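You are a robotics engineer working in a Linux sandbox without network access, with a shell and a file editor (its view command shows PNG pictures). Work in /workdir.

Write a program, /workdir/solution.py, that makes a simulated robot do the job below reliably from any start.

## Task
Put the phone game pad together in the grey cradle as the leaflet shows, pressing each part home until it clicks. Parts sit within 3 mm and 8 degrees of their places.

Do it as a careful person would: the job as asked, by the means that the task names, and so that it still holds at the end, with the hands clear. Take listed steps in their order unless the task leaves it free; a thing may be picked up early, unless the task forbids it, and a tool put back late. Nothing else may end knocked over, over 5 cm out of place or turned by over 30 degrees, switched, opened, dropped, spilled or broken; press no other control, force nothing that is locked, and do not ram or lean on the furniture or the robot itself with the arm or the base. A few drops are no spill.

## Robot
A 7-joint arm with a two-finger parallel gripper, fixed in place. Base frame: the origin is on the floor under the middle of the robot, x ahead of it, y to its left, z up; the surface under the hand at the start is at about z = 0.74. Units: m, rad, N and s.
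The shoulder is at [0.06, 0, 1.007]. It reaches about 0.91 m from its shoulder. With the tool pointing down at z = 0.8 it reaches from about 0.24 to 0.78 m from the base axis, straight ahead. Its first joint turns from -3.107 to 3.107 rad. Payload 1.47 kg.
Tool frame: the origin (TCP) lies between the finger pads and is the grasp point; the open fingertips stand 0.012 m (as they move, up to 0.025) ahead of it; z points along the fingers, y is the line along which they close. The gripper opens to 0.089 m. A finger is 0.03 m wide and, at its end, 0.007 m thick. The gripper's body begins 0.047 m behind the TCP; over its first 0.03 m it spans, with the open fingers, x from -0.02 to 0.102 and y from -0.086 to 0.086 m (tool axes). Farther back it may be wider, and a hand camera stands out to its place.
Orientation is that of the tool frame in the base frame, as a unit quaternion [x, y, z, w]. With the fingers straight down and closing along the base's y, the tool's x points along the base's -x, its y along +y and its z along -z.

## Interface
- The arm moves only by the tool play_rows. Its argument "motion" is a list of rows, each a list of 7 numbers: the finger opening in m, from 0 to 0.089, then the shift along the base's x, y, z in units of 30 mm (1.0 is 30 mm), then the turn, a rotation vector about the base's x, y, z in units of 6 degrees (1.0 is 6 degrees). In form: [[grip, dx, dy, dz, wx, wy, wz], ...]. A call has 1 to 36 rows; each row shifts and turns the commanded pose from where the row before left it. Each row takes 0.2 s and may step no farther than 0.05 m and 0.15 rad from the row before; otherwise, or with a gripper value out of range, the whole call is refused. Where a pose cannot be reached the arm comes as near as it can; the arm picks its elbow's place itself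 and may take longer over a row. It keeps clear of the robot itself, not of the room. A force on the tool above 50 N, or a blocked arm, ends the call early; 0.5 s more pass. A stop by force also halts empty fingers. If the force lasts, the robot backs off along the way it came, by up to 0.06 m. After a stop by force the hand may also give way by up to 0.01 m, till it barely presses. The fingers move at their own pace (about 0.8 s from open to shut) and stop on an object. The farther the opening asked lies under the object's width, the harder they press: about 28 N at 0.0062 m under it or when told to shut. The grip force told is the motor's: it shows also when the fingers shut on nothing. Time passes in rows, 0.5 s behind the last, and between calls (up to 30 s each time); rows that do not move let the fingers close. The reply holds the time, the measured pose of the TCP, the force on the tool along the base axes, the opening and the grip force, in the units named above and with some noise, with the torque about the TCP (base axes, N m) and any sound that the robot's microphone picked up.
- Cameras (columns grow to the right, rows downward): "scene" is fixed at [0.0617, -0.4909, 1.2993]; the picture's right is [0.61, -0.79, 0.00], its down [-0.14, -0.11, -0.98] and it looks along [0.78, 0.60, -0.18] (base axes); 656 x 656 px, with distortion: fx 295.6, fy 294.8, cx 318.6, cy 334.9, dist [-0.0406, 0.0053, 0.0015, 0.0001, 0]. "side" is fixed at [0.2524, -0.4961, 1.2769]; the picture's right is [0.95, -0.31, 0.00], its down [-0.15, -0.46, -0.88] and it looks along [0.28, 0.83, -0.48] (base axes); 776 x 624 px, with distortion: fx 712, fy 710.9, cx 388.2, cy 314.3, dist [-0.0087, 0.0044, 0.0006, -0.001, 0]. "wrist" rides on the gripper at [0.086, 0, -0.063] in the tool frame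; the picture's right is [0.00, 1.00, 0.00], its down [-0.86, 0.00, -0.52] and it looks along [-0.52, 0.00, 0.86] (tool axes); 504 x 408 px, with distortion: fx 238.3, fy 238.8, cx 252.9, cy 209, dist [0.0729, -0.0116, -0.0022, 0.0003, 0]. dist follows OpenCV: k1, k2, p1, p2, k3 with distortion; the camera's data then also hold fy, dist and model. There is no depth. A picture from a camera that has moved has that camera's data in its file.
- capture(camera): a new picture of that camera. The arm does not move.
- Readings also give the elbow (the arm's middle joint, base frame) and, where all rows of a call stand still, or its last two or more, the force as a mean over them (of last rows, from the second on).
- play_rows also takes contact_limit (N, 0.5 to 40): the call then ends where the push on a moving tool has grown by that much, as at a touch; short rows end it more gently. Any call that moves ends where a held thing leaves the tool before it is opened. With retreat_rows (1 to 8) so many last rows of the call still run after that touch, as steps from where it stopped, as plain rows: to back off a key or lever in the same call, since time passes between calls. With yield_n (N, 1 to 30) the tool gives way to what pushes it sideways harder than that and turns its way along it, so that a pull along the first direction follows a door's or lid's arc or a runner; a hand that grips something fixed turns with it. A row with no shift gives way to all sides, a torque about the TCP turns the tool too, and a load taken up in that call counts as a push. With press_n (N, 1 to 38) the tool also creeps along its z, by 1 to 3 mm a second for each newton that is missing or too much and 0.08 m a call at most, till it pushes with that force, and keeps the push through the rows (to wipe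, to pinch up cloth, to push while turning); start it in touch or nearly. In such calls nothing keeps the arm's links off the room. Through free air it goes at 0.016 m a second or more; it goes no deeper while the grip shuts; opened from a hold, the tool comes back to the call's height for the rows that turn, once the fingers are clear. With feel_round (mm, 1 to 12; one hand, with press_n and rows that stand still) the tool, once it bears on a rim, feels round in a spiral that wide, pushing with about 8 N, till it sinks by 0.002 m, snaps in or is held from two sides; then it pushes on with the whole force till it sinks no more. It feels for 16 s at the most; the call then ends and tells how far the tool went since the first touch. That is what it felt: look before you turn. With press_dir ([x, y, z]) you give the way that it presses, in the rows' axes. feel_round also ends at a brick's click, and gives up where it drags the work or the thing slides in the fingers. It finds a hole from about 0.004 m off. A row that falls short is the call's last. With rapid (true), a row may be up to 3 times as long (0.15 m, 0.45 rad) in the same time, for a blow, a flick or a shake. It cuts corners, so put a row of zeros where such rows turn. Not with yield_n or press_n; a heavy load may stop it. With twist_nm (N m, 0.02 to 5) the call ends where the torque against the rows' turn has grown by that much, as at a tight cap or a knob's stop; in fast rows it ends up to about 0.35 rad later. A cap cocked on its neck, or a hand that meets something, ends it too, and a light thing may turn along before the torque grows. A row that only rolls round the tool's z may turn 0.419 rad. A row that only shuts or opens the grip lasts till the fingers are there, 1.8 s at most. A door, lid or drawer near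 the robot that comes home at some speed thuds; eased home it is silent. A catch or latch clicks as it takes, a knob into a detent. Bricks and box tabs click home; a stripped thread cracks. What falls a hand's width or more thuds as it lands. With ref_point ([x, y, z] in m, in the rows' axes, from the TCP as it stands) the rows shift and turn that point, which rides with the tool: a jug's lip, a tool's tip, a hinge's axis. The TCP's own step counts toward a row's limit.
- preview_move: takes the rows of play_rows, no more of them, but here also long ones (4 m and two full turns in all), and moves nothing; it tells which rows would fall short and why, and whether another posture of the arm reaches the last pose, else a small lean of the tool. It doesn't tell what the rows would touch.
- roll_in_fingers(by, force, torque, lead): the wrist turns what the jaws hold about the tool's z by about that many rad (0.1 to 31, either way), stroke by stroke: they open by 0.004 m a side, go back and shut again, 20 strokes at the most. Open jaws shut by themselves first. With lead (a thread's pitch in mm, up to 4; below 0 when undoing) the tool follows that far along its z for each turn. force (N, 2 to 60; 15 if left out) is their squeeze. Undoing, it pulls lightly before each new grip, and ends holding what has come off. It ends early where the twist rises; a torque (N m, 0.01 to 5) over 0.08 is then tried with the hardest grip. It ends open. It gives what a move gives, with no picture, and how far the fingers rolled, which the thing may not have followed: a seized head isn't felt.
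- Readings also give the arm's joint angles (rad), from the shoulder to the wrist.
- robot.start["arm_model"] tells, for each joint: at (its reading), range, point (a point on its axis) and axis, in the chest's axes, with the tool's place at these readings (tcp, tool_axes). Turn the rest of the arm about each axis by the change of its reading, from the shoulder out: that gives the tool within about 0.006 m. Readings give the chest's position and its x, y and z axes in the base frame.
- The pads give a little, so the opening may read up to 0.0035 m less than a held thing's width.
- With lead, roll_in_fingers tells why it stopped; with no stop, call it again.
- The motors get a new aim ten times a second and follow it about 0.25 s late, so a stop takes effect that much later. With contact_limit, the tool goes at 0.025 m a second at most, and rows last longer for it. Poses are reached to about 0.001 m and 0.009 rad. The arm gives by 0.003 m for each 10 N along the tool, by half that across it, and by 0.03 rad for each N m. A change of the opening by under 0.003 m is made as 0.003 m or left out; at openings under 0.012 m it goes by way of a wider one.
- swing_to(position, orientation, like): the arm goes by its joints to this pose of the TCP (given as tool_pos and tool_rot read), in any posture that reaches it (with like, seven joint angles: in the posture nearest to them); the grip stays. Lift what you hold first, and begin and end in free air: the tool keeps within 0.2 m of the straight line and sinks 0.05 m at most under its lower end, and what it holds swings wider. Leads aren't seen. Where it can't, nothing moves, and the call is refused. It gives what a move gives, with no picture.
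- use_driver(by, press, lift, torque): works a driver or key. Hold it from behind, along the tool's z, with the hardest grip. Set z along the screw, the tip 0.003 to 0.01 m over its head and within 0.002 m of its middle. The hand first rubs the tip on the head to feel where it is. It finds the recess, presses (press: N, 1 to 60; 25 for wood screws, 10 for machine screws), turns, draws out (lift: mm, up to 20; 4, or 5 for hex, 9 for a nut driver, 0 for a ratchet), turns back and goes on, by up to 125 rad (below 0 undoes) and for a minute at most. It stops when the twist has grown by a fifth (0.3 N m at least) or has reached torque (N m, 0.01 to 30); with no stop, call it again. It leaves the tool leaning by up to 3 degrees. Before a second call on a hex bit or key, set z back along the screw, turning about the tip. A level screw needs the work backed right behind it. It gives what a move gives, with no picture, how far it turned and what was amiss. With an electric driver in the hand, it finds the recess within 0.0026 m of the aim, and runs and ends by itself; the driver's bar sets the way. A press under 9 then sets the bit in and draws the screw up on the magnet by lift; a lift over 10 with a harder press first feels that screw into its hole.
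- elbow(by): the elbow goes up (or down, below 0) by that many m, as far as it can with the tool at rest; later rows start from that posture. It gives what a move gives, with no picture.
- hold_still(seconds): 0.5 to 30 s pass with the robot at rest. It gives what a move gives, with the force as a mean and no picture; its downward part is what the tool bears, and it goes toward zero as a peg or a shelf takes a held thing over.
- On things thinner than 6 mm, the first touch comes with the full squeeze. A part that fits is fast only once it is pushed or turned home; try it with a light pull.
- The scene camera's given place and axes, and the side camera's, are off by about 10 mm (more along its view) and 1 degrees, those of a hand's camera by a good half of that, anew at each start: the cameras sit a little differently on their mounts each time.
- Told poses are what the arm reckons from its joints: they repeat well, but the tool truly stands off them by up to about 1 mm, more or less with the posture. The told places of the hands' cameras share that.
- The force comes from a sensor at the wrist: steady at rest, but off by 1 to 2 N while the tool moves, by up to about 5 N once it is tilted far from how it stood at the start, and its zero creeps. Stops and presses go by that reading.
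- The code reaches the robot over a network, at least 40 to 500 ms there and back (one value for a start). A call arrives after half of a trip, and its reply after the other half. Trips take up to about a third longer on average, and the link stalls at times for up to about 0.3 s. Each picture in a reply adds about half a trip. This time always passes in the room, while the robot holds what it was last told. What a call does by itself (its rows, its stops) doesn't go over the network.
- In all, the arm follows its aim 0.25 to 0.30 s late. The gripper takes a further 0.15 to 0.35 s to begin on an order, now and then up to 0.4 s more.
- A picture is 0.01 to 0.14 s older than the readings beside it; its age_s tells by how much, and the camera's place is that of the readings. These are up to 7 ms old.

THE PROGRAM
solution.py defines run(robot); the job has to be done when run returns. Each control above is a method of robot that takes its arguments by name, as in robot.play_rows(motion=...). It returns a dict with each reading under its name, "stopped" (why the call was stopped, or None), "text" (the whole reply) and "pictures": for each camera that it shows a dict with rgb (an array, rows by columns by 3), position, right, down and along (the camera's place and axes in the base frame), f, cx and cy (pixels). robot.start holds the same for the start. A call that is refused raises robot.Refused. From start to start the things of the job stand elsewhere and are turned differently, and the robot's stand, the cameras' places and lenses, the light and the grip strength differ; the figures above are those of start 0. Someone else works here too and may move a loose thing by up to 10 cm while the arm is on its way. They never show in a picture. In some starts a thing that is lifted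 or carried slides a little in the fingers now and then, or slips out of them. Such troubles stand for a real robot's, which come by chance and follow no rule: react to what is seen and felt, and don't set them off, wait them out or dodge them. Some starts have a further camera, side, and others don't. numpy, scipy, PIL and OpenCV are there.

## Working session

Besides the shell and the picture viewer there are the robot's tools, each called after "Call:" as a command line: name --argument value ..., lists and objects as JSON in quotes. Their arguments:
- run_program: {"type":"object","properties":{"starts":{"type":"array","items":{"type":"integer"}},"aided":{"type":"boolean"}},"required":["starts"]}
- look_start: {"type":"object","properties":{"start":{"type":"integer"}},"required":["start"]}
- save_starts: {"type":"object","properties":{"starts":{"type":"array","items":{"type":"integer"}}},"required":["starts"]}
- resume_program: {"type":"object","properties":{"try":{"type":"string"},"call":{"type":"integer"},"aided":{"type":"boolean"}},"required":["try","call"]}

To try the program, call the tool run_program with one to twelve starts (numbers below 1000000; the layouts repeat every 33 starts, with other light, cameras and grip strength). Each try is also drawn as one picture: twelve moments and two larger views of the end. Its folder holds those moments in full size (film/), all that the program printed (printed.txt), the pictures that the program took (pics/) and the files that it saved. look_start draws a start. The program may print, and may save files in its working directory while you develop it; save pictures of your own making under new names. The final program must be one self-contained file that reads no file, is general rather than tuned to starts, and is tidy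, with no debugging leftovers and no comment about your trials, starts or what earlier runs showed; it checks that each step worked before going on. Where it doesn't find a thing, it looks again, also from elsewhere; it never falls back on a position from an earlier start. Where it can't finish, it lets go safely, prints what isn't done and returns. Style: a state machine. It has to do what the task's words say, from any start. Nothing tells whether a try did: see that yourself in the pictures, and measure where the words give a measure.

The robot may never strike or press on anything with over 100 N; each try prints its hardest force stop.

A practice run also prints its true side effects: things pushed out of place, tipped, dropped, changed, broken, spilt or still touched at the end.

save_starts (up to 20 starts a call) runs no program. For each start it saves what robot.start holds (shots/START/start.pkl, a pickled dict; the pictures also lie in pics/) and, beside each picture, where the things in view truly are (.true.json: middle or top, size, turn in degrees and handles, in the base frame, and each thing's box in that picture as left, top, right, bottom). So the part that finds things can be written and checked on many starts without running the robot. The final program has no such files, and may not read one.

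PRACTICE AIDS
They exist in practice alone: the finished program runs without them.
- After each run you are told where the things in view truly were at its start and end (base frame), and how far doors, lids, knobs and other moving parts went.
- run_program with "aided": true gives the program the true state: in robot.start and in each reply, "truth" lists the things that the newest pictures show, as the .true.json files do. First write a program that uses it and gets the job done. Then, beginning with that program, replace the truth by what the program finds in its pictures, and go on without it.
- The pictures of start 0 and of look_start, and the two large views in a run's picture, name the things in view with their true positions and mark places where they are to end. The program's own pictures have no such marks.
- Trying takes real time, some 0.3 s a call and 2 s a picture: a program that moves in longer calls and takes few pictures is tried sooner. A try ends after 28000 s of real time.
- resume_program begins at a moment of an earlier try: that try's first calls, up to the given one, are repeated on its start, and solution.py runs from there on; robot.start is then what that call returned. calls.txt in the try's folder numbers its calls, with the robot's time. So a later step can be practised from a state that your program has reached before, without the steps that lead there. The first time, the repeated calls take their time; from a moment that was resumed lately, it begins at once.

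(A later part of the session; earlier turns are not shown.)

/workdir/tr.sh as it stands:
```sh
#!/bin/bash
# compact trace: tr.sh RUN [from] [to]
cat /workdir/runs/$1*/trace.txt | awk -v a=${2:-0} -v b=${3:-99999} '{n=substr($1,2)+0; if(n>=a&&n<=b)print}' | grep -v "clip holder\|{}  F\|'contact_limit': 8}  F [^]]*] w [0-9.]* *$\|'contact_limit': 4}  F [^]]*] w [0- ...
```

Call:
run_program --starts '[211833,846455,965365,375015,819167,784932,918324,791821,871023,789763]'

```text
start 211833: the program ran to its end; ended at 1078 s after 548 calls; force stops 0; side effects: none; picture: runs/030_start211833/film.png
truly, at the start (base frame, m): pad shell middle [0.743, 0.268, 0.754], turned 58.0 degrees; pouch cell middle [0.64, 0.002, 0.756], turned -86.0 degrees; rumble motor middle [0.487, 0.062, 0.745], turned 153.0 degrees; rumble motor middle [0.399, -0.045, 0.745], turned 174.0 degrees; pad circuit board middle [0.758, 0.43, 0.754], turned -87.0 degrees; stick module middle [0.466, 0.381, 0.748], turned 28.0 degrees; stick module middle [0.555, -0.098, 0.748], turned -38.0 degrees; pad cover middle [0.758, -0.004, 0.753], turned -89.0 degrees; steering key middle [0.57, 0.661, 0.746], turned -31.0 degrees; red button middle [0.55, 0.074, 0.749], turned -15.0 degrees; orange button middle [0.396, 0.574, 0.746], turned -131.0 degrees; teal button middle [0.507, 0.21, 0.746], turned -127.0 degrees; purple button middle [0.541, 0.225, 0.746], turned -145.0 degrees; white button middle [0.442, 0.437, 0.746], turned 68.0 degrees; thumb cap middle [0.409, 0.476, 0.749], turned -3.0 degrees; thumb cap middle [0.524, 0.175, 0.749], turned -119.0 degrees
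truly, at the end (base frame, m): pad shell middle [0.6, 0.27, 0.762], turned -90.0 degrees; pouch cell middle [0.6, 0.27, 0.758], turned -90.0 degrees; rumble motor middle [0.599, 0.323, 0.76], turned 90.0 degrees; rumble motor middle [0.6, 0.217, 0.76], turned -90.0 degrees; pad circuit board middle [0.6, 0.27, 0.769], turned -91.0 degrees; stick module middle [0.59, 0.249, 0.777], turned -1.0 degrees; stick module middle [0.591, 0.291, 0.777], turned -1.0 degrees; pad cover middle [0.6, 0.27, 0.773], turned -90.0 degrees; steering key middle [0.601, 0.324, 0.784], turned 0.0 degrees; red button middle [0.607, 0.27, 0.783], turned 60.0 degrees; orange button middle [0.614, 0.224, 0.783], turned -101.0 degrees; teal button middle [0.614, 0.204, 0.783], turned -7.0 degrees; purple button middle [0.592, 0.208, 0.783], turned -56.0 degrees; white button middle [0.592, 0.228, 0.783], turned 144.0 degrees; thumb cap middle [0.59, 0.249, 0.788], turned 57.0 degrees; thumb cap middle [0.591, 0.291, 0.788], turned 16.0 degrees
locate (thumb cap): it is not where it was expected
The game pad is put together.

start 846455: the program ran to its end; ended at 1238 s after 637 calls; force stops 0; side effects: none; picture: runs/030_start846455/film.png
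truly, at the start (base frame, m): pad shell middle [0.703, 0.072, 0.754], turned -90.0 degrees; pouch cell middle [0.59, -0.248, 0.756], turned -86.0 degrees; rumble motor middle [0.586, -0.339, 0.745], turned 42.0 degrees; rumble motor middle [0.396, -0.291, 0.745], turned -47.0 degrees; pad circuit board middle [0.697, 0.247, 0.754], turned -85.0 degrees; stick module middle [0.36, -0.016, 0.748], turned 0.0 degrees; stick module middle [0.564, 0.141, 0.751], turned 147.0 degrees; pad cover middle [0.709, -0.115, 0.753], turned -86.0 degrees; steering key middle [0.456, 0.137, 0.746], turned 38.0 degrees; red button middle [0.468, 0.014, 0.745], turned 122.0 degrees; orange button middle [0.388, 0.058, 0.746], turned 97.0 degrees; teal button middle [0.434, 0.078, 0.746], turned -90.0 degrees; purple button middle [0.473, -0.026, 0.746], turned 32.0 degrees; white button middle [0.397, 0.301, 0.746], turned -38.0 degrees; thumb cap middle [0.616, 0.115, 0.749], turned 64.0 degrees; thumb cap middle [0.595, 0.389, 0.749], turned 150.0 degrees
truly, at the end (base frame, m): pad shell middle [0.55, 0.02, 0.762], turned -90.0 degrees; pouch cell middle [0.55, 0.02, 0.758], turned -90.0 degrees; rumble motor middle [0.55, 0.073, 0.76], turned -90.0 degrees; rumble motor middle [0.55, -0.033, 0.76], turned 90.0 degrees; pad circuit board middle [0.55, 0.02, 0.769], turned -90.0 degrees; stick module middle [0.541, 0.041, 0.777], turned 90.0 degrees; stick module middle [0.541, -0.001, 0.777], turned 89.0 degrees; pad cover middle [0.55, 0.02, 0.773], turned -90.0 degrees; steering key middle [0.552, 0.074, 0.784], turned 0.0 degrees; red button middle [0.557, 0.02, 0.783], turned 77.0 degrees; orange button middle [0.564, -0.026, 0.783], turned -173.0 degrees; teal button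 middle [0.564, -0.046, 0.783], turned -150.0 degrees; purple button middle [0.542, -0.042, 0.783], turned 2.0 degrees; white button middle [0.542, -0.022, 0.783], turned -113.0 degrees; thumb cap middle [0.541, 0.041, 0.788], turned 140.0 degrees; thumb cap middle [0.541, -0.001, 0.788], turned 87.0 degrees
carry (shell): stopped in row 5: the held thing left the tool; the commanded pose is now the measured one
inspect (stick module): it does not lie in its seat
carry (thumb cap): stopped in row 10: the held thing left the tool; the commanded pose is now the measured one
The game pad is put together.

start 965365: the program ran to its end; ended at 1284 s after 651 calls; force stops 0; side effects: none; picture: runs/030_start965365/film.png
truly, at the start (base frame, m): pad shell middle [0.713, 0.034, 0.754], turned -93.0 degrees; pouch cell middle [0.526, -0.234, 0.756], turned -69.0 degrees; rumble motor middle [0.617, -0.005, 0.745], turned 5.0 degrees; rumble motor middle [0.328, -0.217, 0.745], turned 153.0 degrees; pad circuit board middle [0.715, 0.209, 0.754], turned -88.0 degrees; stick module middle [0.623, 0.105, 0.748], turned 61.0 degrees; stick module middle [0.398, -0.047, 0.748], turned 25.0 degrees; pad cover middle [0.71, -0.154, 0.753], turned -89.0 degrees; steering key middle [0.37, 0.185, 0.746], turned 70.0 degrees; red button middle [0.476, -0.365, 0.745], turned 41.0 degrees; orange button middle [0.541, 0.413, 0.746], turned 100.0 degrees; teal button middle [0.475, 0.153, 0.745], turned -94.0 degrees; purple button middle [0.456, -0.063, 0.746], turned 68.0 degrees; white button middle [0.51, 0.369, 0.746], turned -175.0 degrees; thumb cap middle [0.484, 0.036, 0.749], turned 81.0 degrees; thumb cap middle [0.437, 0.276, 0.749],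 turned 23.0 degrees
truly, at the end (base frame, m): pad shell middle [0.55, 0.02, 0.762], turned -90.0 degrees; pouch cell middle [0.55, 0.02, 0.758], turned -90.0 degrees; rumble motor middle [0.55, 0.073, 0.76], turned -90.0 degrees; rumble motor middle [0.55, -0.033, 0.76], turned -90.0 degrees; pad circuit board middle [0.55, 0.02, 0.769], turned -90.0 degrees; stick module middle [0.541, 0.041, 0.777], turned 90.0 degrees; stick module middle [0.541, -0.001, 0.777], turned 90.0 degrees; pad cover middle [0.55, 0.02, 0.773], turned -90.0 degrees; steering key middle [0.552, 0.074, 0.784], turned 90.0 degrees; red button middle [0.557, 0.02, 0.783], turned 131.0 degrees; orange button middle [0.564, -0.026, 0.783], turned -5.0 degrees; teal button middle [0.564, -0.046, 0.783], turned 34.0 degrees; purple button middle [0.542, -0.042, 0.783], turned -8.0 degrees; white button middle [0.542, -0.022, 0.783], turned -160.0 degrees; thumb cap middle [0.541, -0.001, 0.788], turned -9.0 degrees; thumb cap middle [0.541, 0.041, 0.788], turned -96.0 degrees
pick (teal button): the fingers met something
The teal button went home without a click, so it is upside down.
locate (phone clip): it is not where it was expected
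The game pad is put together.

start 375015: the program ran to its end; ended at 1148 s after 498 calls; force stops 0; side effects: none; picture: runs/030_start375015/film.png
truly, at the start (base frame, m): pad shell middle [0.671, 0.005, 0.754], turned -102.0 degrees; pouch cell middle [0.59, -0.248, 0.756], turned -86.0 degrees; rumble motor middle [0.46, -0.074, 0.745], turned 79.0 degrees; rumble motor middle [0.439, 0.014, 0.745], turned -33.0 degrees; pad circuit board middle [0.693, 0.207, 0.754], turned -86.0 degrees; stick module middle [0.542, -0.188, 0.752], turned -106.0 degrees; stick module middle [0.385, -0.179, 0.748], turned 108.0 degrees; pad cover middle [0.686, -0.217, 0.753], turned -81.0 degrees; steering key middle [0.416, 0.114, 0.746], turned -124.0 degrees; red button middle [0.632, -0.344, 0.745], turned -173.0 degrees; orange button middle [0.376, 0.215, 0.746], turned -180.0 degrees; teal button middle [0.396, 0.279, 0.746], turned -59.0 degrees; purple button middle [0.609, 0.237, 0.75], turned 177.0 degrees; white button middle [0.49, -0.013, 0.746], turned 48.0 degrees; thumb cap middle [0.483, 0.32, 0.752], turned -177.0 degrees; thumb cap middle [0.587, 0.129, 0.749], turned -179.0 degrees
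truly, at the end (base frame, m): pad shell middle [0.55, 0.02, 0.762], turned -90.0 degrees; pouch cell middle [0.55, 0.02, 0.758], turned -90.0 degrees; rumble motor middle [0.55, -0.033, 0.76], turned 90.0 degrees; rumble motor middle [0.55, 0.073, 0.76], turned -89.0 degrees; pad circuit board middle [0.55, 0.02, 0.769], turned -89.0 degrees; stick module middle [0.541, 0.041, 0.777], turned -90.0 degrees; stick module middle [0.541, -0.001, 0.777], turned 0.0 degrees; pad cover middle [0.55, 0.02, 0.773], turned -90.0 degrees; steering key middle [0.552, 0.074, 0.784], turned 90.0 degrees; red button middle [0.557, 0.02, 0.783], turned -128.0 degrees; orange button middle [0.564, -0.026, 0.783], turned 16.0 degrees; teal button middle [0.564, -0.046, 0.783], turned -119.0 degrees; purple button middle [0.542, -0.042, 0.783], turned -95.0 degrees; white button middle [0.542, -0.022, 0.783], turned -42.0 degrees; thumb cap middle [0.541, -0.001, 0.788], turned -164.0 degrees; thumb cap middle [0.541, 0.041, 0.788], turned 1.0 degrees
The game pad is put together.

start 819167: the program ran to its end; ended at 1160 s after 581 calls; force stops 0; side effects: none; picture: runs/030_start819167/film.png
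truly, at the start (base frame, m): pad shell middle [0.387, 0.29, 0.75], turned -61.0 degrees; pouch cell middle [0.59, 0.002, 0.756], turned -86.0 degrees; rumble motor middle [0.599, 0.392, 0.747], turned 1.0 degrees; rumble motor middle [0.368, 0.167, 0.745], turned -67.0 degrees; pad circuit board middle [0.693, 0.472, 0.754], turned -86.0 degrees; stick module middle [0.486, 0.217, 0.748], turned -163.0 degrees; stick module middle [0.453, 0.117, 0.748], turned -169.0 degrees; pad cover middle [0.717, -0.002, 0.753], turned 103.0 degrees; steering key middle [0.55, 0.59, 0.748], turned -175.0 degrees; red button middle [0.418, 0.18, 0.745], turned 10.0 degrees; orange button middle [0.473, 0.294, 0.746], turned 61.0 degrees; teal button middle [0.317, 0.441, 0.746], turned 49.0 degrees; purple button middle [0.615, 0.311, 0.746], turned 74.0 degrees; white button middle [0.331, 0.576, 0.746], turned 122.0 degrees; thumb cap middle [0.38, 0.449, 0.749], turned -65.0 degrees; thumb cap middle [0.56, 0.45, 0.753], turned 39.0 degrees
truly, at the end (base frame, m): pad shell middle [0.549, 0.27, 0.762], turned -90.0 degrees; pouch cell middle [0.549, 0.27, 0.758], turned -90.0 degrees; rumble motor middle [0.55, 0.217, 0.76], turned -91.0 degrees; rumble motor middle [0.549, 0.323, 0.76], turned 90.0 degrees; pad circuit board middle [0.55, 0.27, 0.769], turned -90.0 degrees; stick module middle [0.54, 0.249, 0.777], turned 90.0 degrees; stick module middle [0.541, 0.291, 0.777], turned 90.0 degrees; pad cover middle [0.55, 0.27, 0.773], turned -90.0 degrees; steering key middle [0.552, 0.324, 0.784], turned 0.0 degrees; red button middle [0.557, 0.27, 0.783], turned -80.0 degrees; orange button middle [0.563, 0.224, 0.783], turned 31.0 degrees; teal button middle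 [0.563, 0.204, 0.783], turned -11.0 degrees; purple button middle [0.541, 0.208, 0.783], turned 74.0 degrees; white button middle [0.541, 0.228, 0.783], turned 93.0 degrees; thumb cap middle [0.54, 0.249, 0.788], turned -110.0 degrees; thumb cap middle [0.541, 0.291, 0.788], turned 54.0 degrees
locate (motor): it is not where it was expected
The game pad is put together.

start 784932: the program ran to its end; ended at 1879 s after 780 calls; force stops 0; side effects: none; picture: runs/030_start784932/film.png
truly, at the start (base frame, m): pad shell middle [0.684, 0.262, 0.754], turned 178.0 degrees; pouch cell middle [0.492, -0.048, 0.756], turned -115.0 degrees; rumble motor middle [0.521, 0.003, 0.749], turned -3.0 degrees; rumble motor middle [0.391, 0.305, 0.745], turned 120.0 degrees; pad circuit board middle [0.7, 0.455, 0.754], turned -87.0 degrees; stick module middle [0.776, -0.053, 0.748], turned -176.0 degrees; stick module middle [0.621, 0.182, 0.748], turned -25.0 degrees; pad cover middle [0.7, 0.092, 0.753], turned -88.0 degrees; steering key middle [0.484, 0.328, 0.746], turned 162.0 degrees; red button middle [0.544, 0.069, 0.749], turned 16.0 degrees; orange button middle [0.487, 0.482, 0.75], turned 7.0 degrees; teal button middle [0.389, 0.629, 0.746], turned -89.0 degrees; purple button middle [0.545, 0.151, 0.746], turned -102.0 degrees; white button middle [0.638, 0.598, 0.746], turned -12.0 degrees; thumb cap middle [0.577, 0.556, 0.749], turned 45.0 degrees; thumb cap middle [0.589, 0.645, 0.749], turned -16.0 degrees
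truly, at the end (base frame, m): pad shell middle [0.55, 0.27, 0.762], turned -90.0 degrees; pouch cell middle [0.55, 0.27, 0.758], turned 90.0 degrees; rumble motor middle [0.55, 0.217, 0.76], turned 91.0 degrees; rumble motor middle [0.549, 0.323, 0.76], turned -90.0 degrees; pad circuit board middle [0.55, 0.27, 0.769], turned -90.0 degrees; stick module middle [0.54, 0.249, 0.777], turned 89.0 degrees; stick module middle [0.541, 0.291, 0.777], turned 90.0 degrees; pad cover middle [0.55, 0.27, 0.773], turned -90.0 degrees; steering key middle [0.552, 0.324, 0.784], turned -91.0 degrees; red button middle [0.557, 0.27, 0.783], turned 137.0 degrees; orange button middle [0.563, 0.224, 0.783], turned -59.0 degrees; teal button middle [0.563, 0.204, 0.783], turned 151.0 degrees; purple button middle [0.541, 0.208, 0.783], turned 4.0 degrees; white button middle [0.541, 0.228, 0.783], turned 107.0 degrees; thumb cap middle [0.54, 0.249, 0.788], turned -91.0 degrees; thumb cap middle [0.541, 0.291, 0.788], turned -150.0 degrees
The orange button went home without a click, so it is upside down.
The orange button went home without a click, so it is upside down.
pick (orange button): the fingers met something
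The game pad is put together.

start 918324: the program ran to its end; ended at 1281 s after 650 calls; force stops 0; side effects: none; picture: runs/030_start918324/film.png
truly, at the start (base frame, m): pad shell middle [0.678, 0.286, 0.754], turned 87.0 degrees; pouch cell middle [0.59, 0.052, 0.756], turned -86.0 degrees; rumble motor middle [0.425, 0.212, 0.745], turned -9.0 degrees; rumble motor middle [0.426, 0.04, 0.745], turned -25.0 degrees; pad circuit board middle [0.711, 0.525, 0.754], turned -88.0 degrees; stick module middle [0.452, 0.361, 0.748], turned 13.0 degrees; stick module middle [0.349, 0.145, 0.748], turned -126.0 degrees; pad cover middle [0.694, 0.048, 0.753], turned -113.0 degrees; steering key middle [0.447, 0.599, 0.746], turned 159.0 degrees; red button middle [0.473, -0.02, 0.745], turned 127.0 degrees; orange button middle [0.561, 0.689, 0.746], turned 7.0 degrees; teal button middle [0.611, 0.402, 0.746], turned 5.0 degrees; purple button middle [0.408, 0.587, 0.746], turned 55.0 degrees; white button middle [0.39, 0.259, 0.746], turned -93.0 degrees; thumb cap middle [0.613, 0.642, 0.749], turned 27.0 degrees; thumb cap middle [0.405, 0.484, 0.749], turned 47.0 degrees
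truly, at the end (base frame, m): pad shell middle [0.55, 0.32, 0.762], turned -90.0 degrees; pouch cell middle [0.55, 0.32, 0.758], turned -90.0 degrees; rumble motor middle [0.55, 0.267, 0.76], turned 90.0 degrees; rumble motor middle [0.55, 0.373, 0.76], turned -90.0 degrees; pad circuit board middle [0.55, 0.32, 0.769], turned -91.0 degrees; stick module middle [0.54, 0.299, 0.777], turned -1.0 degrees; stick module middle [0.541, 0.341, 0.777], turned -1.0 degrees; pad cover middle [0.55, 0.32, 0.773], turned -90.0 degrees; steering key middle [0.551, 0.374, 0.784], turned -90.0 degrees; red button middle [0.557, 0.32, 0.783], turned -39.0 degrees; orange button middle [0.564, 0.274, 0.783], turned -7.0 degrees; teal button middle [0.564, 0.254, 0.783], turned -85.0 degrees; purple button middle [0.542, 0.258, 0.783], turned -20.0 degrees; white button middle [0.542, 0.278, 0.783], turned 56.0 degrees; thumb cap middle [0.541, 0.341, 0.788], turned 48.0 degrees; thumb cap middle [0.54, 0.299, 0.788], turned -5.0 degrees
carry (thumb cap): stopped in row 6: the held thing left the tool; the commanded pose is now the measured one
carry (thumb cap): stopped in row 2: the held thing left the tool; the commanded pose is now the measured one
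The game pad is put together.

start 791821: the program ran to its end; ended at 1230 s after 628 calls; force stops 0; side effects: none; picture: runs/030_start791821/film.png
truly, at the start (base frame, m): pad shell middle [0.7, -0.07, 0.754], turned -92.0 degrees; pouch cell middle [0.578, -0.367, 0.756], turned -87.0 degrees; rumble motor middle [0.539, -0.249, 0.749], turned -165.0 degrees; rumble motor middle [0.588, -0.453, 0.745], turned -125.0 degrees; pad circuit board middle [0.7, 0.105, 0.754], turned -87.0 degrees; stick module middle [0.779, -0.378, 0.748], turned -45.0 degrees; stick module middle [0.39, -0.363, 0.748], turned 165.0 degrees; pad cover middle [0.7, -0.258, 0.753], turned -88.0 degrees; steering key middle [0.616, 0.155, 0.75], turned 60.0 degrees; red button middle [0.496, 0.001, 0.745], turned -169.0 degrees; orange button middle [0.408, -0.056, 0.746], turned -34.0 degrees; teal button middle [0.424, 0.144, 0.746], turned -46.0 degrees; purple button middle [0.538, -0.193, 0.746], turned -25.0 degrees; white button middle [0.488, -0.158, 0.746], turned -78.0 degrees; thumb cap middle [0.437, -0.189, 0.749], turned -27.0 degrees; thumb cap middle [0.703, 0.276, 0.749], turned 58.0 degrees
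truly, at the end (base frame, m): pad shell middle [0.55, -0.08, 0.762], turned -90.0 degrees; pouch cell middle [0.55, -0.08, 0.758], turned 90.0 degrees; rumble motor middle [0.55, -0.027, 0.76], turned 90.0 degrees; rumble motor middle [0.55, -0.133, 0.76], turned 90.0 degrees; pad circuit board middle [0.55, -0.08, 0.769], turned -89.0 degrees; stick module middle [0.541, -0.101, 0.777], turned -180.0 degrees; stick module middle [0.541, -0.059, 0.777], turned 1.0 degrees; pad cover middle [0.55, -0.08, 0.773], turned -89.0 degrees; steering key middle [0.551, -0.026, 0.784], turned -179.0 degrees; red button middle [0.557, -0.08, 0.783], turned 102.0 degrees; orange button middle [0.564, -0.126, 0.783], turned -138.0 degrees; teal button middle [0.564, -0.146, 0.783], turned -108.0 degrees; purple button middle [0.542, -0.142, 0.783], turned -25.0 degrees; white button middle [0.542, -0.122, 0.783], turned -167.0 degrees; thumb cap middle [0.541, -0.059, 0.788], turned 153.0 degrees; thumb cap middle [0.541, -0.101, 0.788], turned 13.0 degrees
carry (stick module): stopped in row 7: the held thing left the tool; the commanded pose is now the measured one
carry (stick module): stopped in row 6: the held thing left the tool; the commanded pose is now the measured one
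The game pad is put together.

start 871023: the program ran to its end; ended at 1271 s after 634 calls; force stops 0; side effects: none; picture: runs/030_start871023/film.png
truly, at the start (base frame, m): pad shell middle [0.515, -0.208, 0.75], turned 17.0 degrees; pouch cell middle [0.489, -0.486, 0.756], turned -131.0 degrees; rumble motor middle [0.317, -0.398, 0.745], turned -98.0 degrees; rumble motor middle [0.401, -0.527, 0.745], turned 21.0 degrees; pad circuit board middle [0.887, -0.244, 0.754], turned -132.0 degrees; stick module middle [0.552, -0.387, 0.752], turned -64.0 degrees; stick module middle [0.721, -0.28, 0.748], turned -60.0 degrees; pad cover middle [0.741, -0.4, 0.753], turned -159.0 degrees; steering key middle [0.703, -0.038, 0.746], turned -37.0 degrees; red button middle [0.354, -0.501, 0.745], turned -154.0 degrees; orange button middle [0.781, -0.14, 0.75], turned 138.0 degrees; teal button middle [0.756, -0.161, 0.75], turned -160.0 degrees; purple button middle [0.9, -0.064, 0.745], turned -47.0 degrees; white button middle [0.656, -0.361, 0.746], turned 126.0 degrees; thumb cap middle [0.603, -0.138, 0.749], turned -89.0 degrees; thumb cap middle [0.62, 0.068, 0.749], turned 16.0 degrees
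truly, at the end (base frame, m): pad shell middle [0.65, -0.269, 0.762], turned -135.0 degrees; pouch cell middle [0.65, -0.269, 0.758], turned -135.0 degrees; rumble motor middle [0.613, -0.306, 0.76], turned 45.0 degrees; rumble motor middle [0.688, -0.231, 0.76], turned 45.0 degrees; pad circuit board middle [0.65, -0.269, 0.769], turned -135.0 degrees; stick module middle [0.659, -0.248, 0.777], turned -135.0 degrees; stick module middle [0.629, -0.277, 0.777], turned -137.0 degrees; pad cover middle [0.65, -0.269, 0.773], turned -135.0 degrees; steering key middle [0.69, -0.232, 0.784], turned -135.0 degrees; red button middle [0.655, -0.274, 0.783], turned -169.0 degrees; orange button middle [0.628, -0.311, 0.783], turned 17.0 degrees; teal button middle [0.614, -0.325, 0.783], turned -145.0 degrees; purple button middle [0.601, -0.307, 0.783], turned -135.0 degrees; white button middle [0.615, -0.293, 0.783], turned 21.0 degrees; thumb cap middle [0.659, -0.248, 0.788], turned -164.0 degrees; thumb cap middle [0.629, -0.277, 0.788], turned -89.0 degrees
locate (white button): it is not where it was expected
The game pad is put together.

start 789763: the program ran to its end; ended at 1206 s after 537 calls; force stops 0; side effects: none; picture: runs/030_start789763/film.png
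truly, at the start (base frame, m): pad shell middle [0.751, 0.142, 0.754], turned -91.0 degrees; pouch cell middle [0.64, -0.098, 0.756], turned -86.0 degrees; rumble motor middle [0.419, -0.081, 0.745], turned 66.0 degrees; rumble motor middle [0.682, -0.041, 0.747], turned -5.0 degrees; pad circuit board middle [0.749, 0.317, 0.754], turned -86.0 degrees; stick module middle [0.436, 0.123, 0.748], turned 48.0 degrees; stick module middle [0.511, 0.074, 0.748], turned 71.0 degrees; pad cover middle [0.753, -0.046, 0.753], turned -87.0 degrees; steering key middle [0.47, 0.474, 0.746], turned -132.0 degrees; red button middle [0.411, -0.169, 0.745], turned -145.0 degrees; orange button middle [0.429, 0.347, 0.746], turned -10.0 degrees; teal button middle [0.503, 0.139, 0.746], turned -59.0 degrees; purple button middle [0.5, 0.218, 0.746], turned -63.0 degrees; white button middle [0.639, 0.424, 0.75], turned -164.0 degrees; thumb cap middle [0.5, 0.553, 0.749], turned -160.0 degrees; thumb cap middle [0.619, 0.278, 0.749], turned 108.0 degrees
truly, at the end (base frame, m): pad shell middle [0.6, 0.17, 0.762], turned -90.0 degrees; pouch cell middle [0.6, 0.17, 0.758], turned -90.0 degrees; rumble motor middle [0.6, 0.223, 0.76], turned -90.0 degrees; rumble motor middle [0.6, 0.117, 0.76], turned -90.0 degrees; pad circuit board middle [0.6, 0.17, 0.769], turned -90.0 degrees; stick module middle [0.591, 0.149, 0.777], turned 90.0 degrees; stick module middle [0.591, 0.191, 0.777], turned 91.0 degrees; pad cover middle [0.6, 0.17, 0.773], turned -90.0 degrees; steering key middle [0.601, 0.224, 0.784], turned -90.0 degrees; red button middle [0.607, 0.17, 0.783], turned -129.0 degrees; orange button middle [0.614, 0.124, 0.783], turned 6.0 degrees; teal button middle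 [0.614, 0.104, 0.783], turned -58.0 degrees; purple button middle [0.592, 0.108, 0.783], turned -62.0 degrees; white button middle [0.592, 0.128, 0.783], turned -95.0 degrees; thumb cap middle [0.591, 0.191, 0.788], turned 125.0 degrees; thumb cap middle [0.591, 0.149, 0.788], turned 108.0 degrees
The game pad is put together.
```

```bash
cd /workdir; ls runs/030_start784932 runs/030_start784932/film; ls runs/030_start784932/pics | head -5; ls runs/030_start784932/pics | wc -l; sed -n '1,5p;400,410p' runs/030_start784932/calls.txt | cut -c1-250; for d in runs/030_*; do echo $d $(grep -ci "snap" $d/calls.txt) $(grep -ci "pop" $d/calls.txt); done
```

```text
runs/030_start784932:
calls.txt
film
film.png
pics
printed.txt
solution.py

runs/030_start784932/film:
00_0s.png
01_47s.png
02_95s.png
03_141s.png
04_280s.png
05_441s.png
06_687s.png
07_891s.png
08_1103s.png
09_1290s.png
10_1593s.png
11_1879s.png
000_scene.json
000_scene.png
000_side.json
000_side.png
000_wrist.json
292
1 0.3 s capture
2 9.1 s play_rows
3 12.9 s play_rows
4 16.4 s play_rows
5 16.9 s capture
400 1024.1 s play_rows
401 1025.2 s play_rows
402 1028.2 s play_rows
403 1030.7 s play_rows
404 1031.1 s capture
405 1035.2 s play_rows
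406 1035.5 s capture
407 1042.0 s play_rows
408 1043.3 s play_rows
409 1043.7 s capture
410 1045.6 s play_rows
runs/030_start211833 0 0
runs/030_start375015 0 0
runs/030_start784932 0 0
runs/030_start789763 0 0
runs/030_start791821 0 0
runs/030_start819167 0 0
runs/030_start846455 0 0
runs/030_start871023 0 0
runs/030_start918324 0 0
runs/030_start965365 0 0
```

```bash
cd /workdir && python - <<'EOF'
import glob,cv2,numpy as np
ims=[]
for d in sorted(glob.glob('runs/030_*')):
    im=cv2.imread(d+'/film.png'); h,w=im.shape[:2]
    c=im[600:1000,713:1207].copy(); cv2.putText(c,d.split('start')[1],(5,392),0,0.7,(255,255,255),2); ims.append(c)
print(im.shape)
ims+= [np.zeros_like(ims[0])]*2
cv2.imwrite('v/a.png',np.vstack([np.hstack(ims[i:i+4]) for i in range(0,12,4)]))
EOF
```

```text
(1000, 1280, 3)
```

View /workdir/v/a.png

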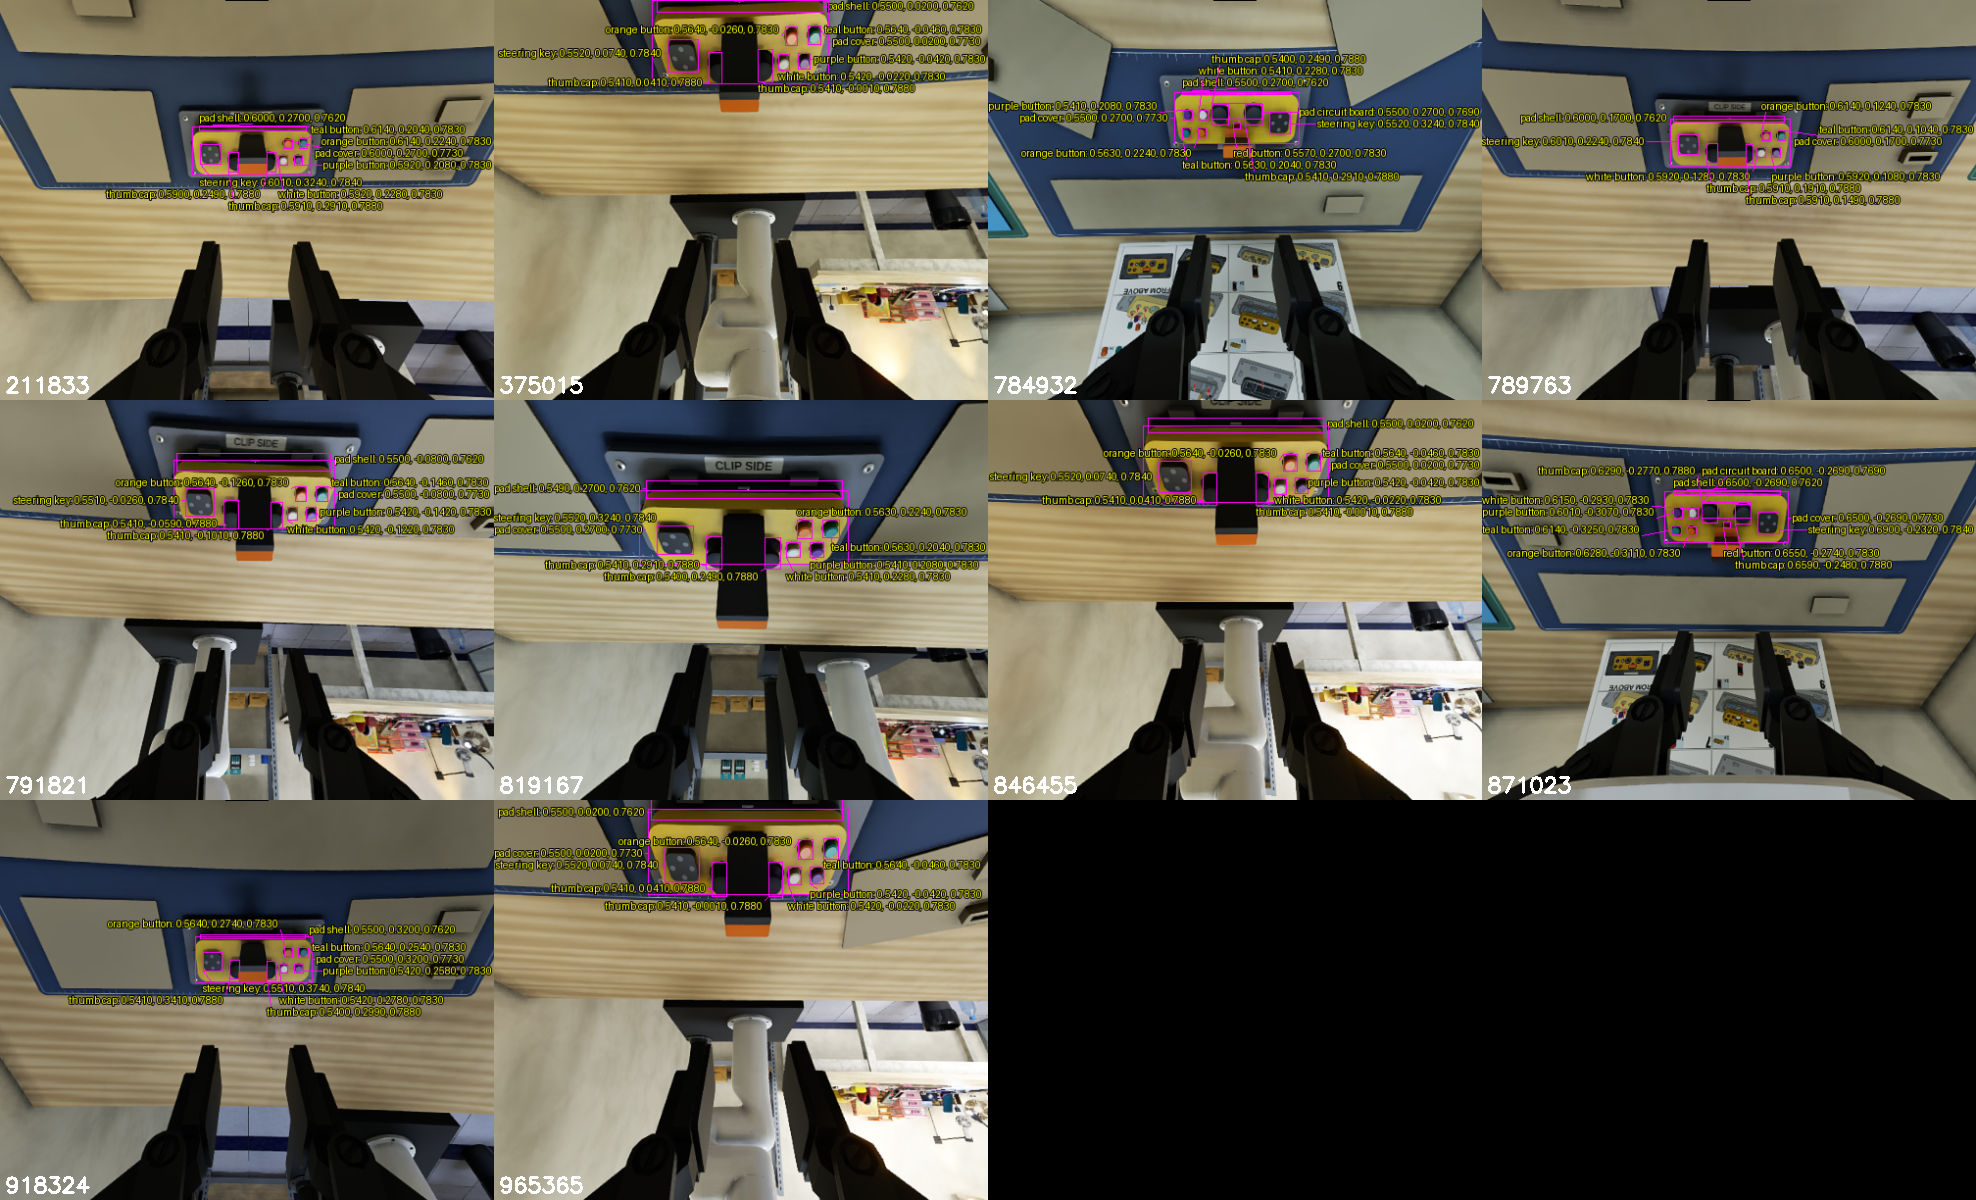

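```bash
cd /workdir && grep -n -A14 "LOCATE 10 orange" runs/024_start225/trace.txt | head -5 | cut -c1-200; W=400 ./tr.sh 024_start225 | grep "orange" | grep -v SURVEY | cut -c1-400; grep -n capture runs/030_start784932/calls.txt | awk -F: '{printf "%d:%s  ", NR, $2}' | sed 's/ s capture//g' | fold -w 220 | sed -n 4,12p; ls runs/030_start784932/pics | tail -3
```

```text
287:[311 t716] LOCATE 10 orange button
288-[315 t724]     refine [-211.2  -63.6    4. ] y90.2 t0.0 1.72
289-[315 t724]   at [-211.2  -63.6    4. ] y90.2 t0.0 plan home w10/18 l0>-0 [0.  0.  6.2] cpu5
290-[315 t724] PICK 10 orange button
291-[318 t734]     fit ['orange button'] [ 0.03  0.3  -0.  ] [ 0.  0. -0.] 0.91
[311] LOCATE 10 orange button | refine [-211.2 -63.6 4. ] y90.2 t0.0 1.72 | at [-211.2 -63.6 4. ] y90.2 t0.0 plan home w10/18 l0>-0 [0. 0. 6.2] cpu5
[315] PICK 10 orange button | fit orange button [0.03 0.3 -0. ] [0. 0. -0.] 0.91
[322] CARRY 10 orange button | fit orange button [0.65 -0. -0. ] [-0. 0. -0.] 0.87 | fit orange button [0.03 -0.05 0.16] [-0. -0. -0.1] 0.86 | fit cradle [0.11 -0.07 -0. ] [0. 0. 0.] 0.92 | fit cover [-0.14 -0.21 0. ] [-0. -0. -0.2] 0.82
[324] SEAT 10 orange button | c2 [-0.2 0.2 0.8] F [0.7 0.3 -0.2] LIM  | p5 [-0.2 0.7 0.6] F [1.3 0.1 4. ] | p10 [0.2 0.8 -0.5] F [1.2 -0.7 8.4] snap | p1 [0.4 0.2 -0.5] F [0.6 -0.3 2.3] 
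[331] ADVANCE 10 orange button
  52:228 597.1  53:230 605.0  54:238 623.0  55:250 647.3  56:252 652.2  57:256 665.0  58:263 678.1  59:274 700.8  60:278 712.9  61:282 730.9  62:289 742.9  63:300 764.7  64:303 770.7  65:306 782.3  66:314 799.9  67:323 8
18.1  68:327 830.7  69:329 838.2  70:337 856.4  71:349 891.3  72:352 897.3  73:355 906.1  74:363 923.2  75:376 950.2  76:381 959.6  77:383 964.3  78:386 996.8  79:396 1016.0  80:404 1031.1  81:406 1035.5  82:409 1043.7  
83:419 1061.3  84:428 1078.7  85:430 1083.1  86:433 1091.8  87:439 1102.0  88:450 1122.5  89:455 1131.5  90:458 1137.4  91:462 1165.6  92:470 1180.4  93:478 1196.0  94:480 1200.5  95:485 1219.5  96:493 1233.6  97:498 124
3.4  98:500 1248.1  99:503 1258.7  100:509 1269.0  101:512 1275.1  102:515 1288.2  103:523 1304.1  104:528 1313.7  105:530 1317.2  106:535 1331.7  107:543 1346.9  108:551 1362.6  109:553 1367.2  110:560 1384.6  111:570 1
406.2  112:580 1427.8  113:583 1434.3  114:586 1444.5  115:593 1458.2  116:603 1480.4  117:606 1487.7  118:610 1505.3  119:618 1520.3  120:624 1532.2  121:626 1536.8  122:629 1548.0  123:639 1569.8  124:649 1589.3  125:6
52 1595.5  126:656 1608.8  127:664 1626.6  128:675 1650.5  129:678 1658.5  130:681 1670.6  131:688 1684.4  132:699 1707.8  133:702 1714.8  134:705 1725.6  135:713 1740.8  136:726 1765.8  137:733 1776.9  138:740 1798.0  1
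39:751 1818.2  140:759 1833.2  141:761 1837.6  142:764 1849.2  143:771 1861.4  827_wrist.png
835_wrist.json
835_wrist.png
```

```bash
cd /workdir && ls runs/030_start784932/pics/*wrist.png | sed 's/.*\///; s/_wrist.png//' | tr '\n' ' ' | fold -w 220; python - <<'EOF'
import glob,cv2,numpy as np
fs=sorted(glob.glob('runs/030_start784932/pics/*wrist.png'))
print(len(fs))
sel=fs[69:111]
ims=[]
for f in sel:
    im=cv2.imread(f)[150:408,110:400]; im=(255*(im/255.)**0.7).astype(np.uint8).copy(); cv2.putText(im,f.split('/')[-1][:3],(3,16),0,0.6,(255,255,255),2); ims.append(im)
cv2.imwrite('v/a.png',np.vstack([np.hstack(ims[i:i+7]) for i in range(0,42,7)]))
EOF
```

```text
000 007 026 029 032 038 041 044 046 050 053 055 058 060 063 065 068 070 072 075 078 080 083 086 090 099 108 111 114 117 121 131 142 144 147 155 167 170 188 191 194 203 212 217 229 232 236 244 254 256 268 270 272 281 293 
296 300 307 319 323 328 335 347 350 353 361 371 375 377 386 399 402 405 413 427 432 434 438 448 456 458 461 472 481 483 486 492 504 509 512 517 525 533 535 540 549 554 556 559 565 568 571 580 585 587 592 600 609 611 618 
628 638 642 645 652 662 665 669 678 684 686 689 699 709 713 717 725 736 739 742 750 761 764 767 775 788 796 803 814 822 824 827 835 143
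```

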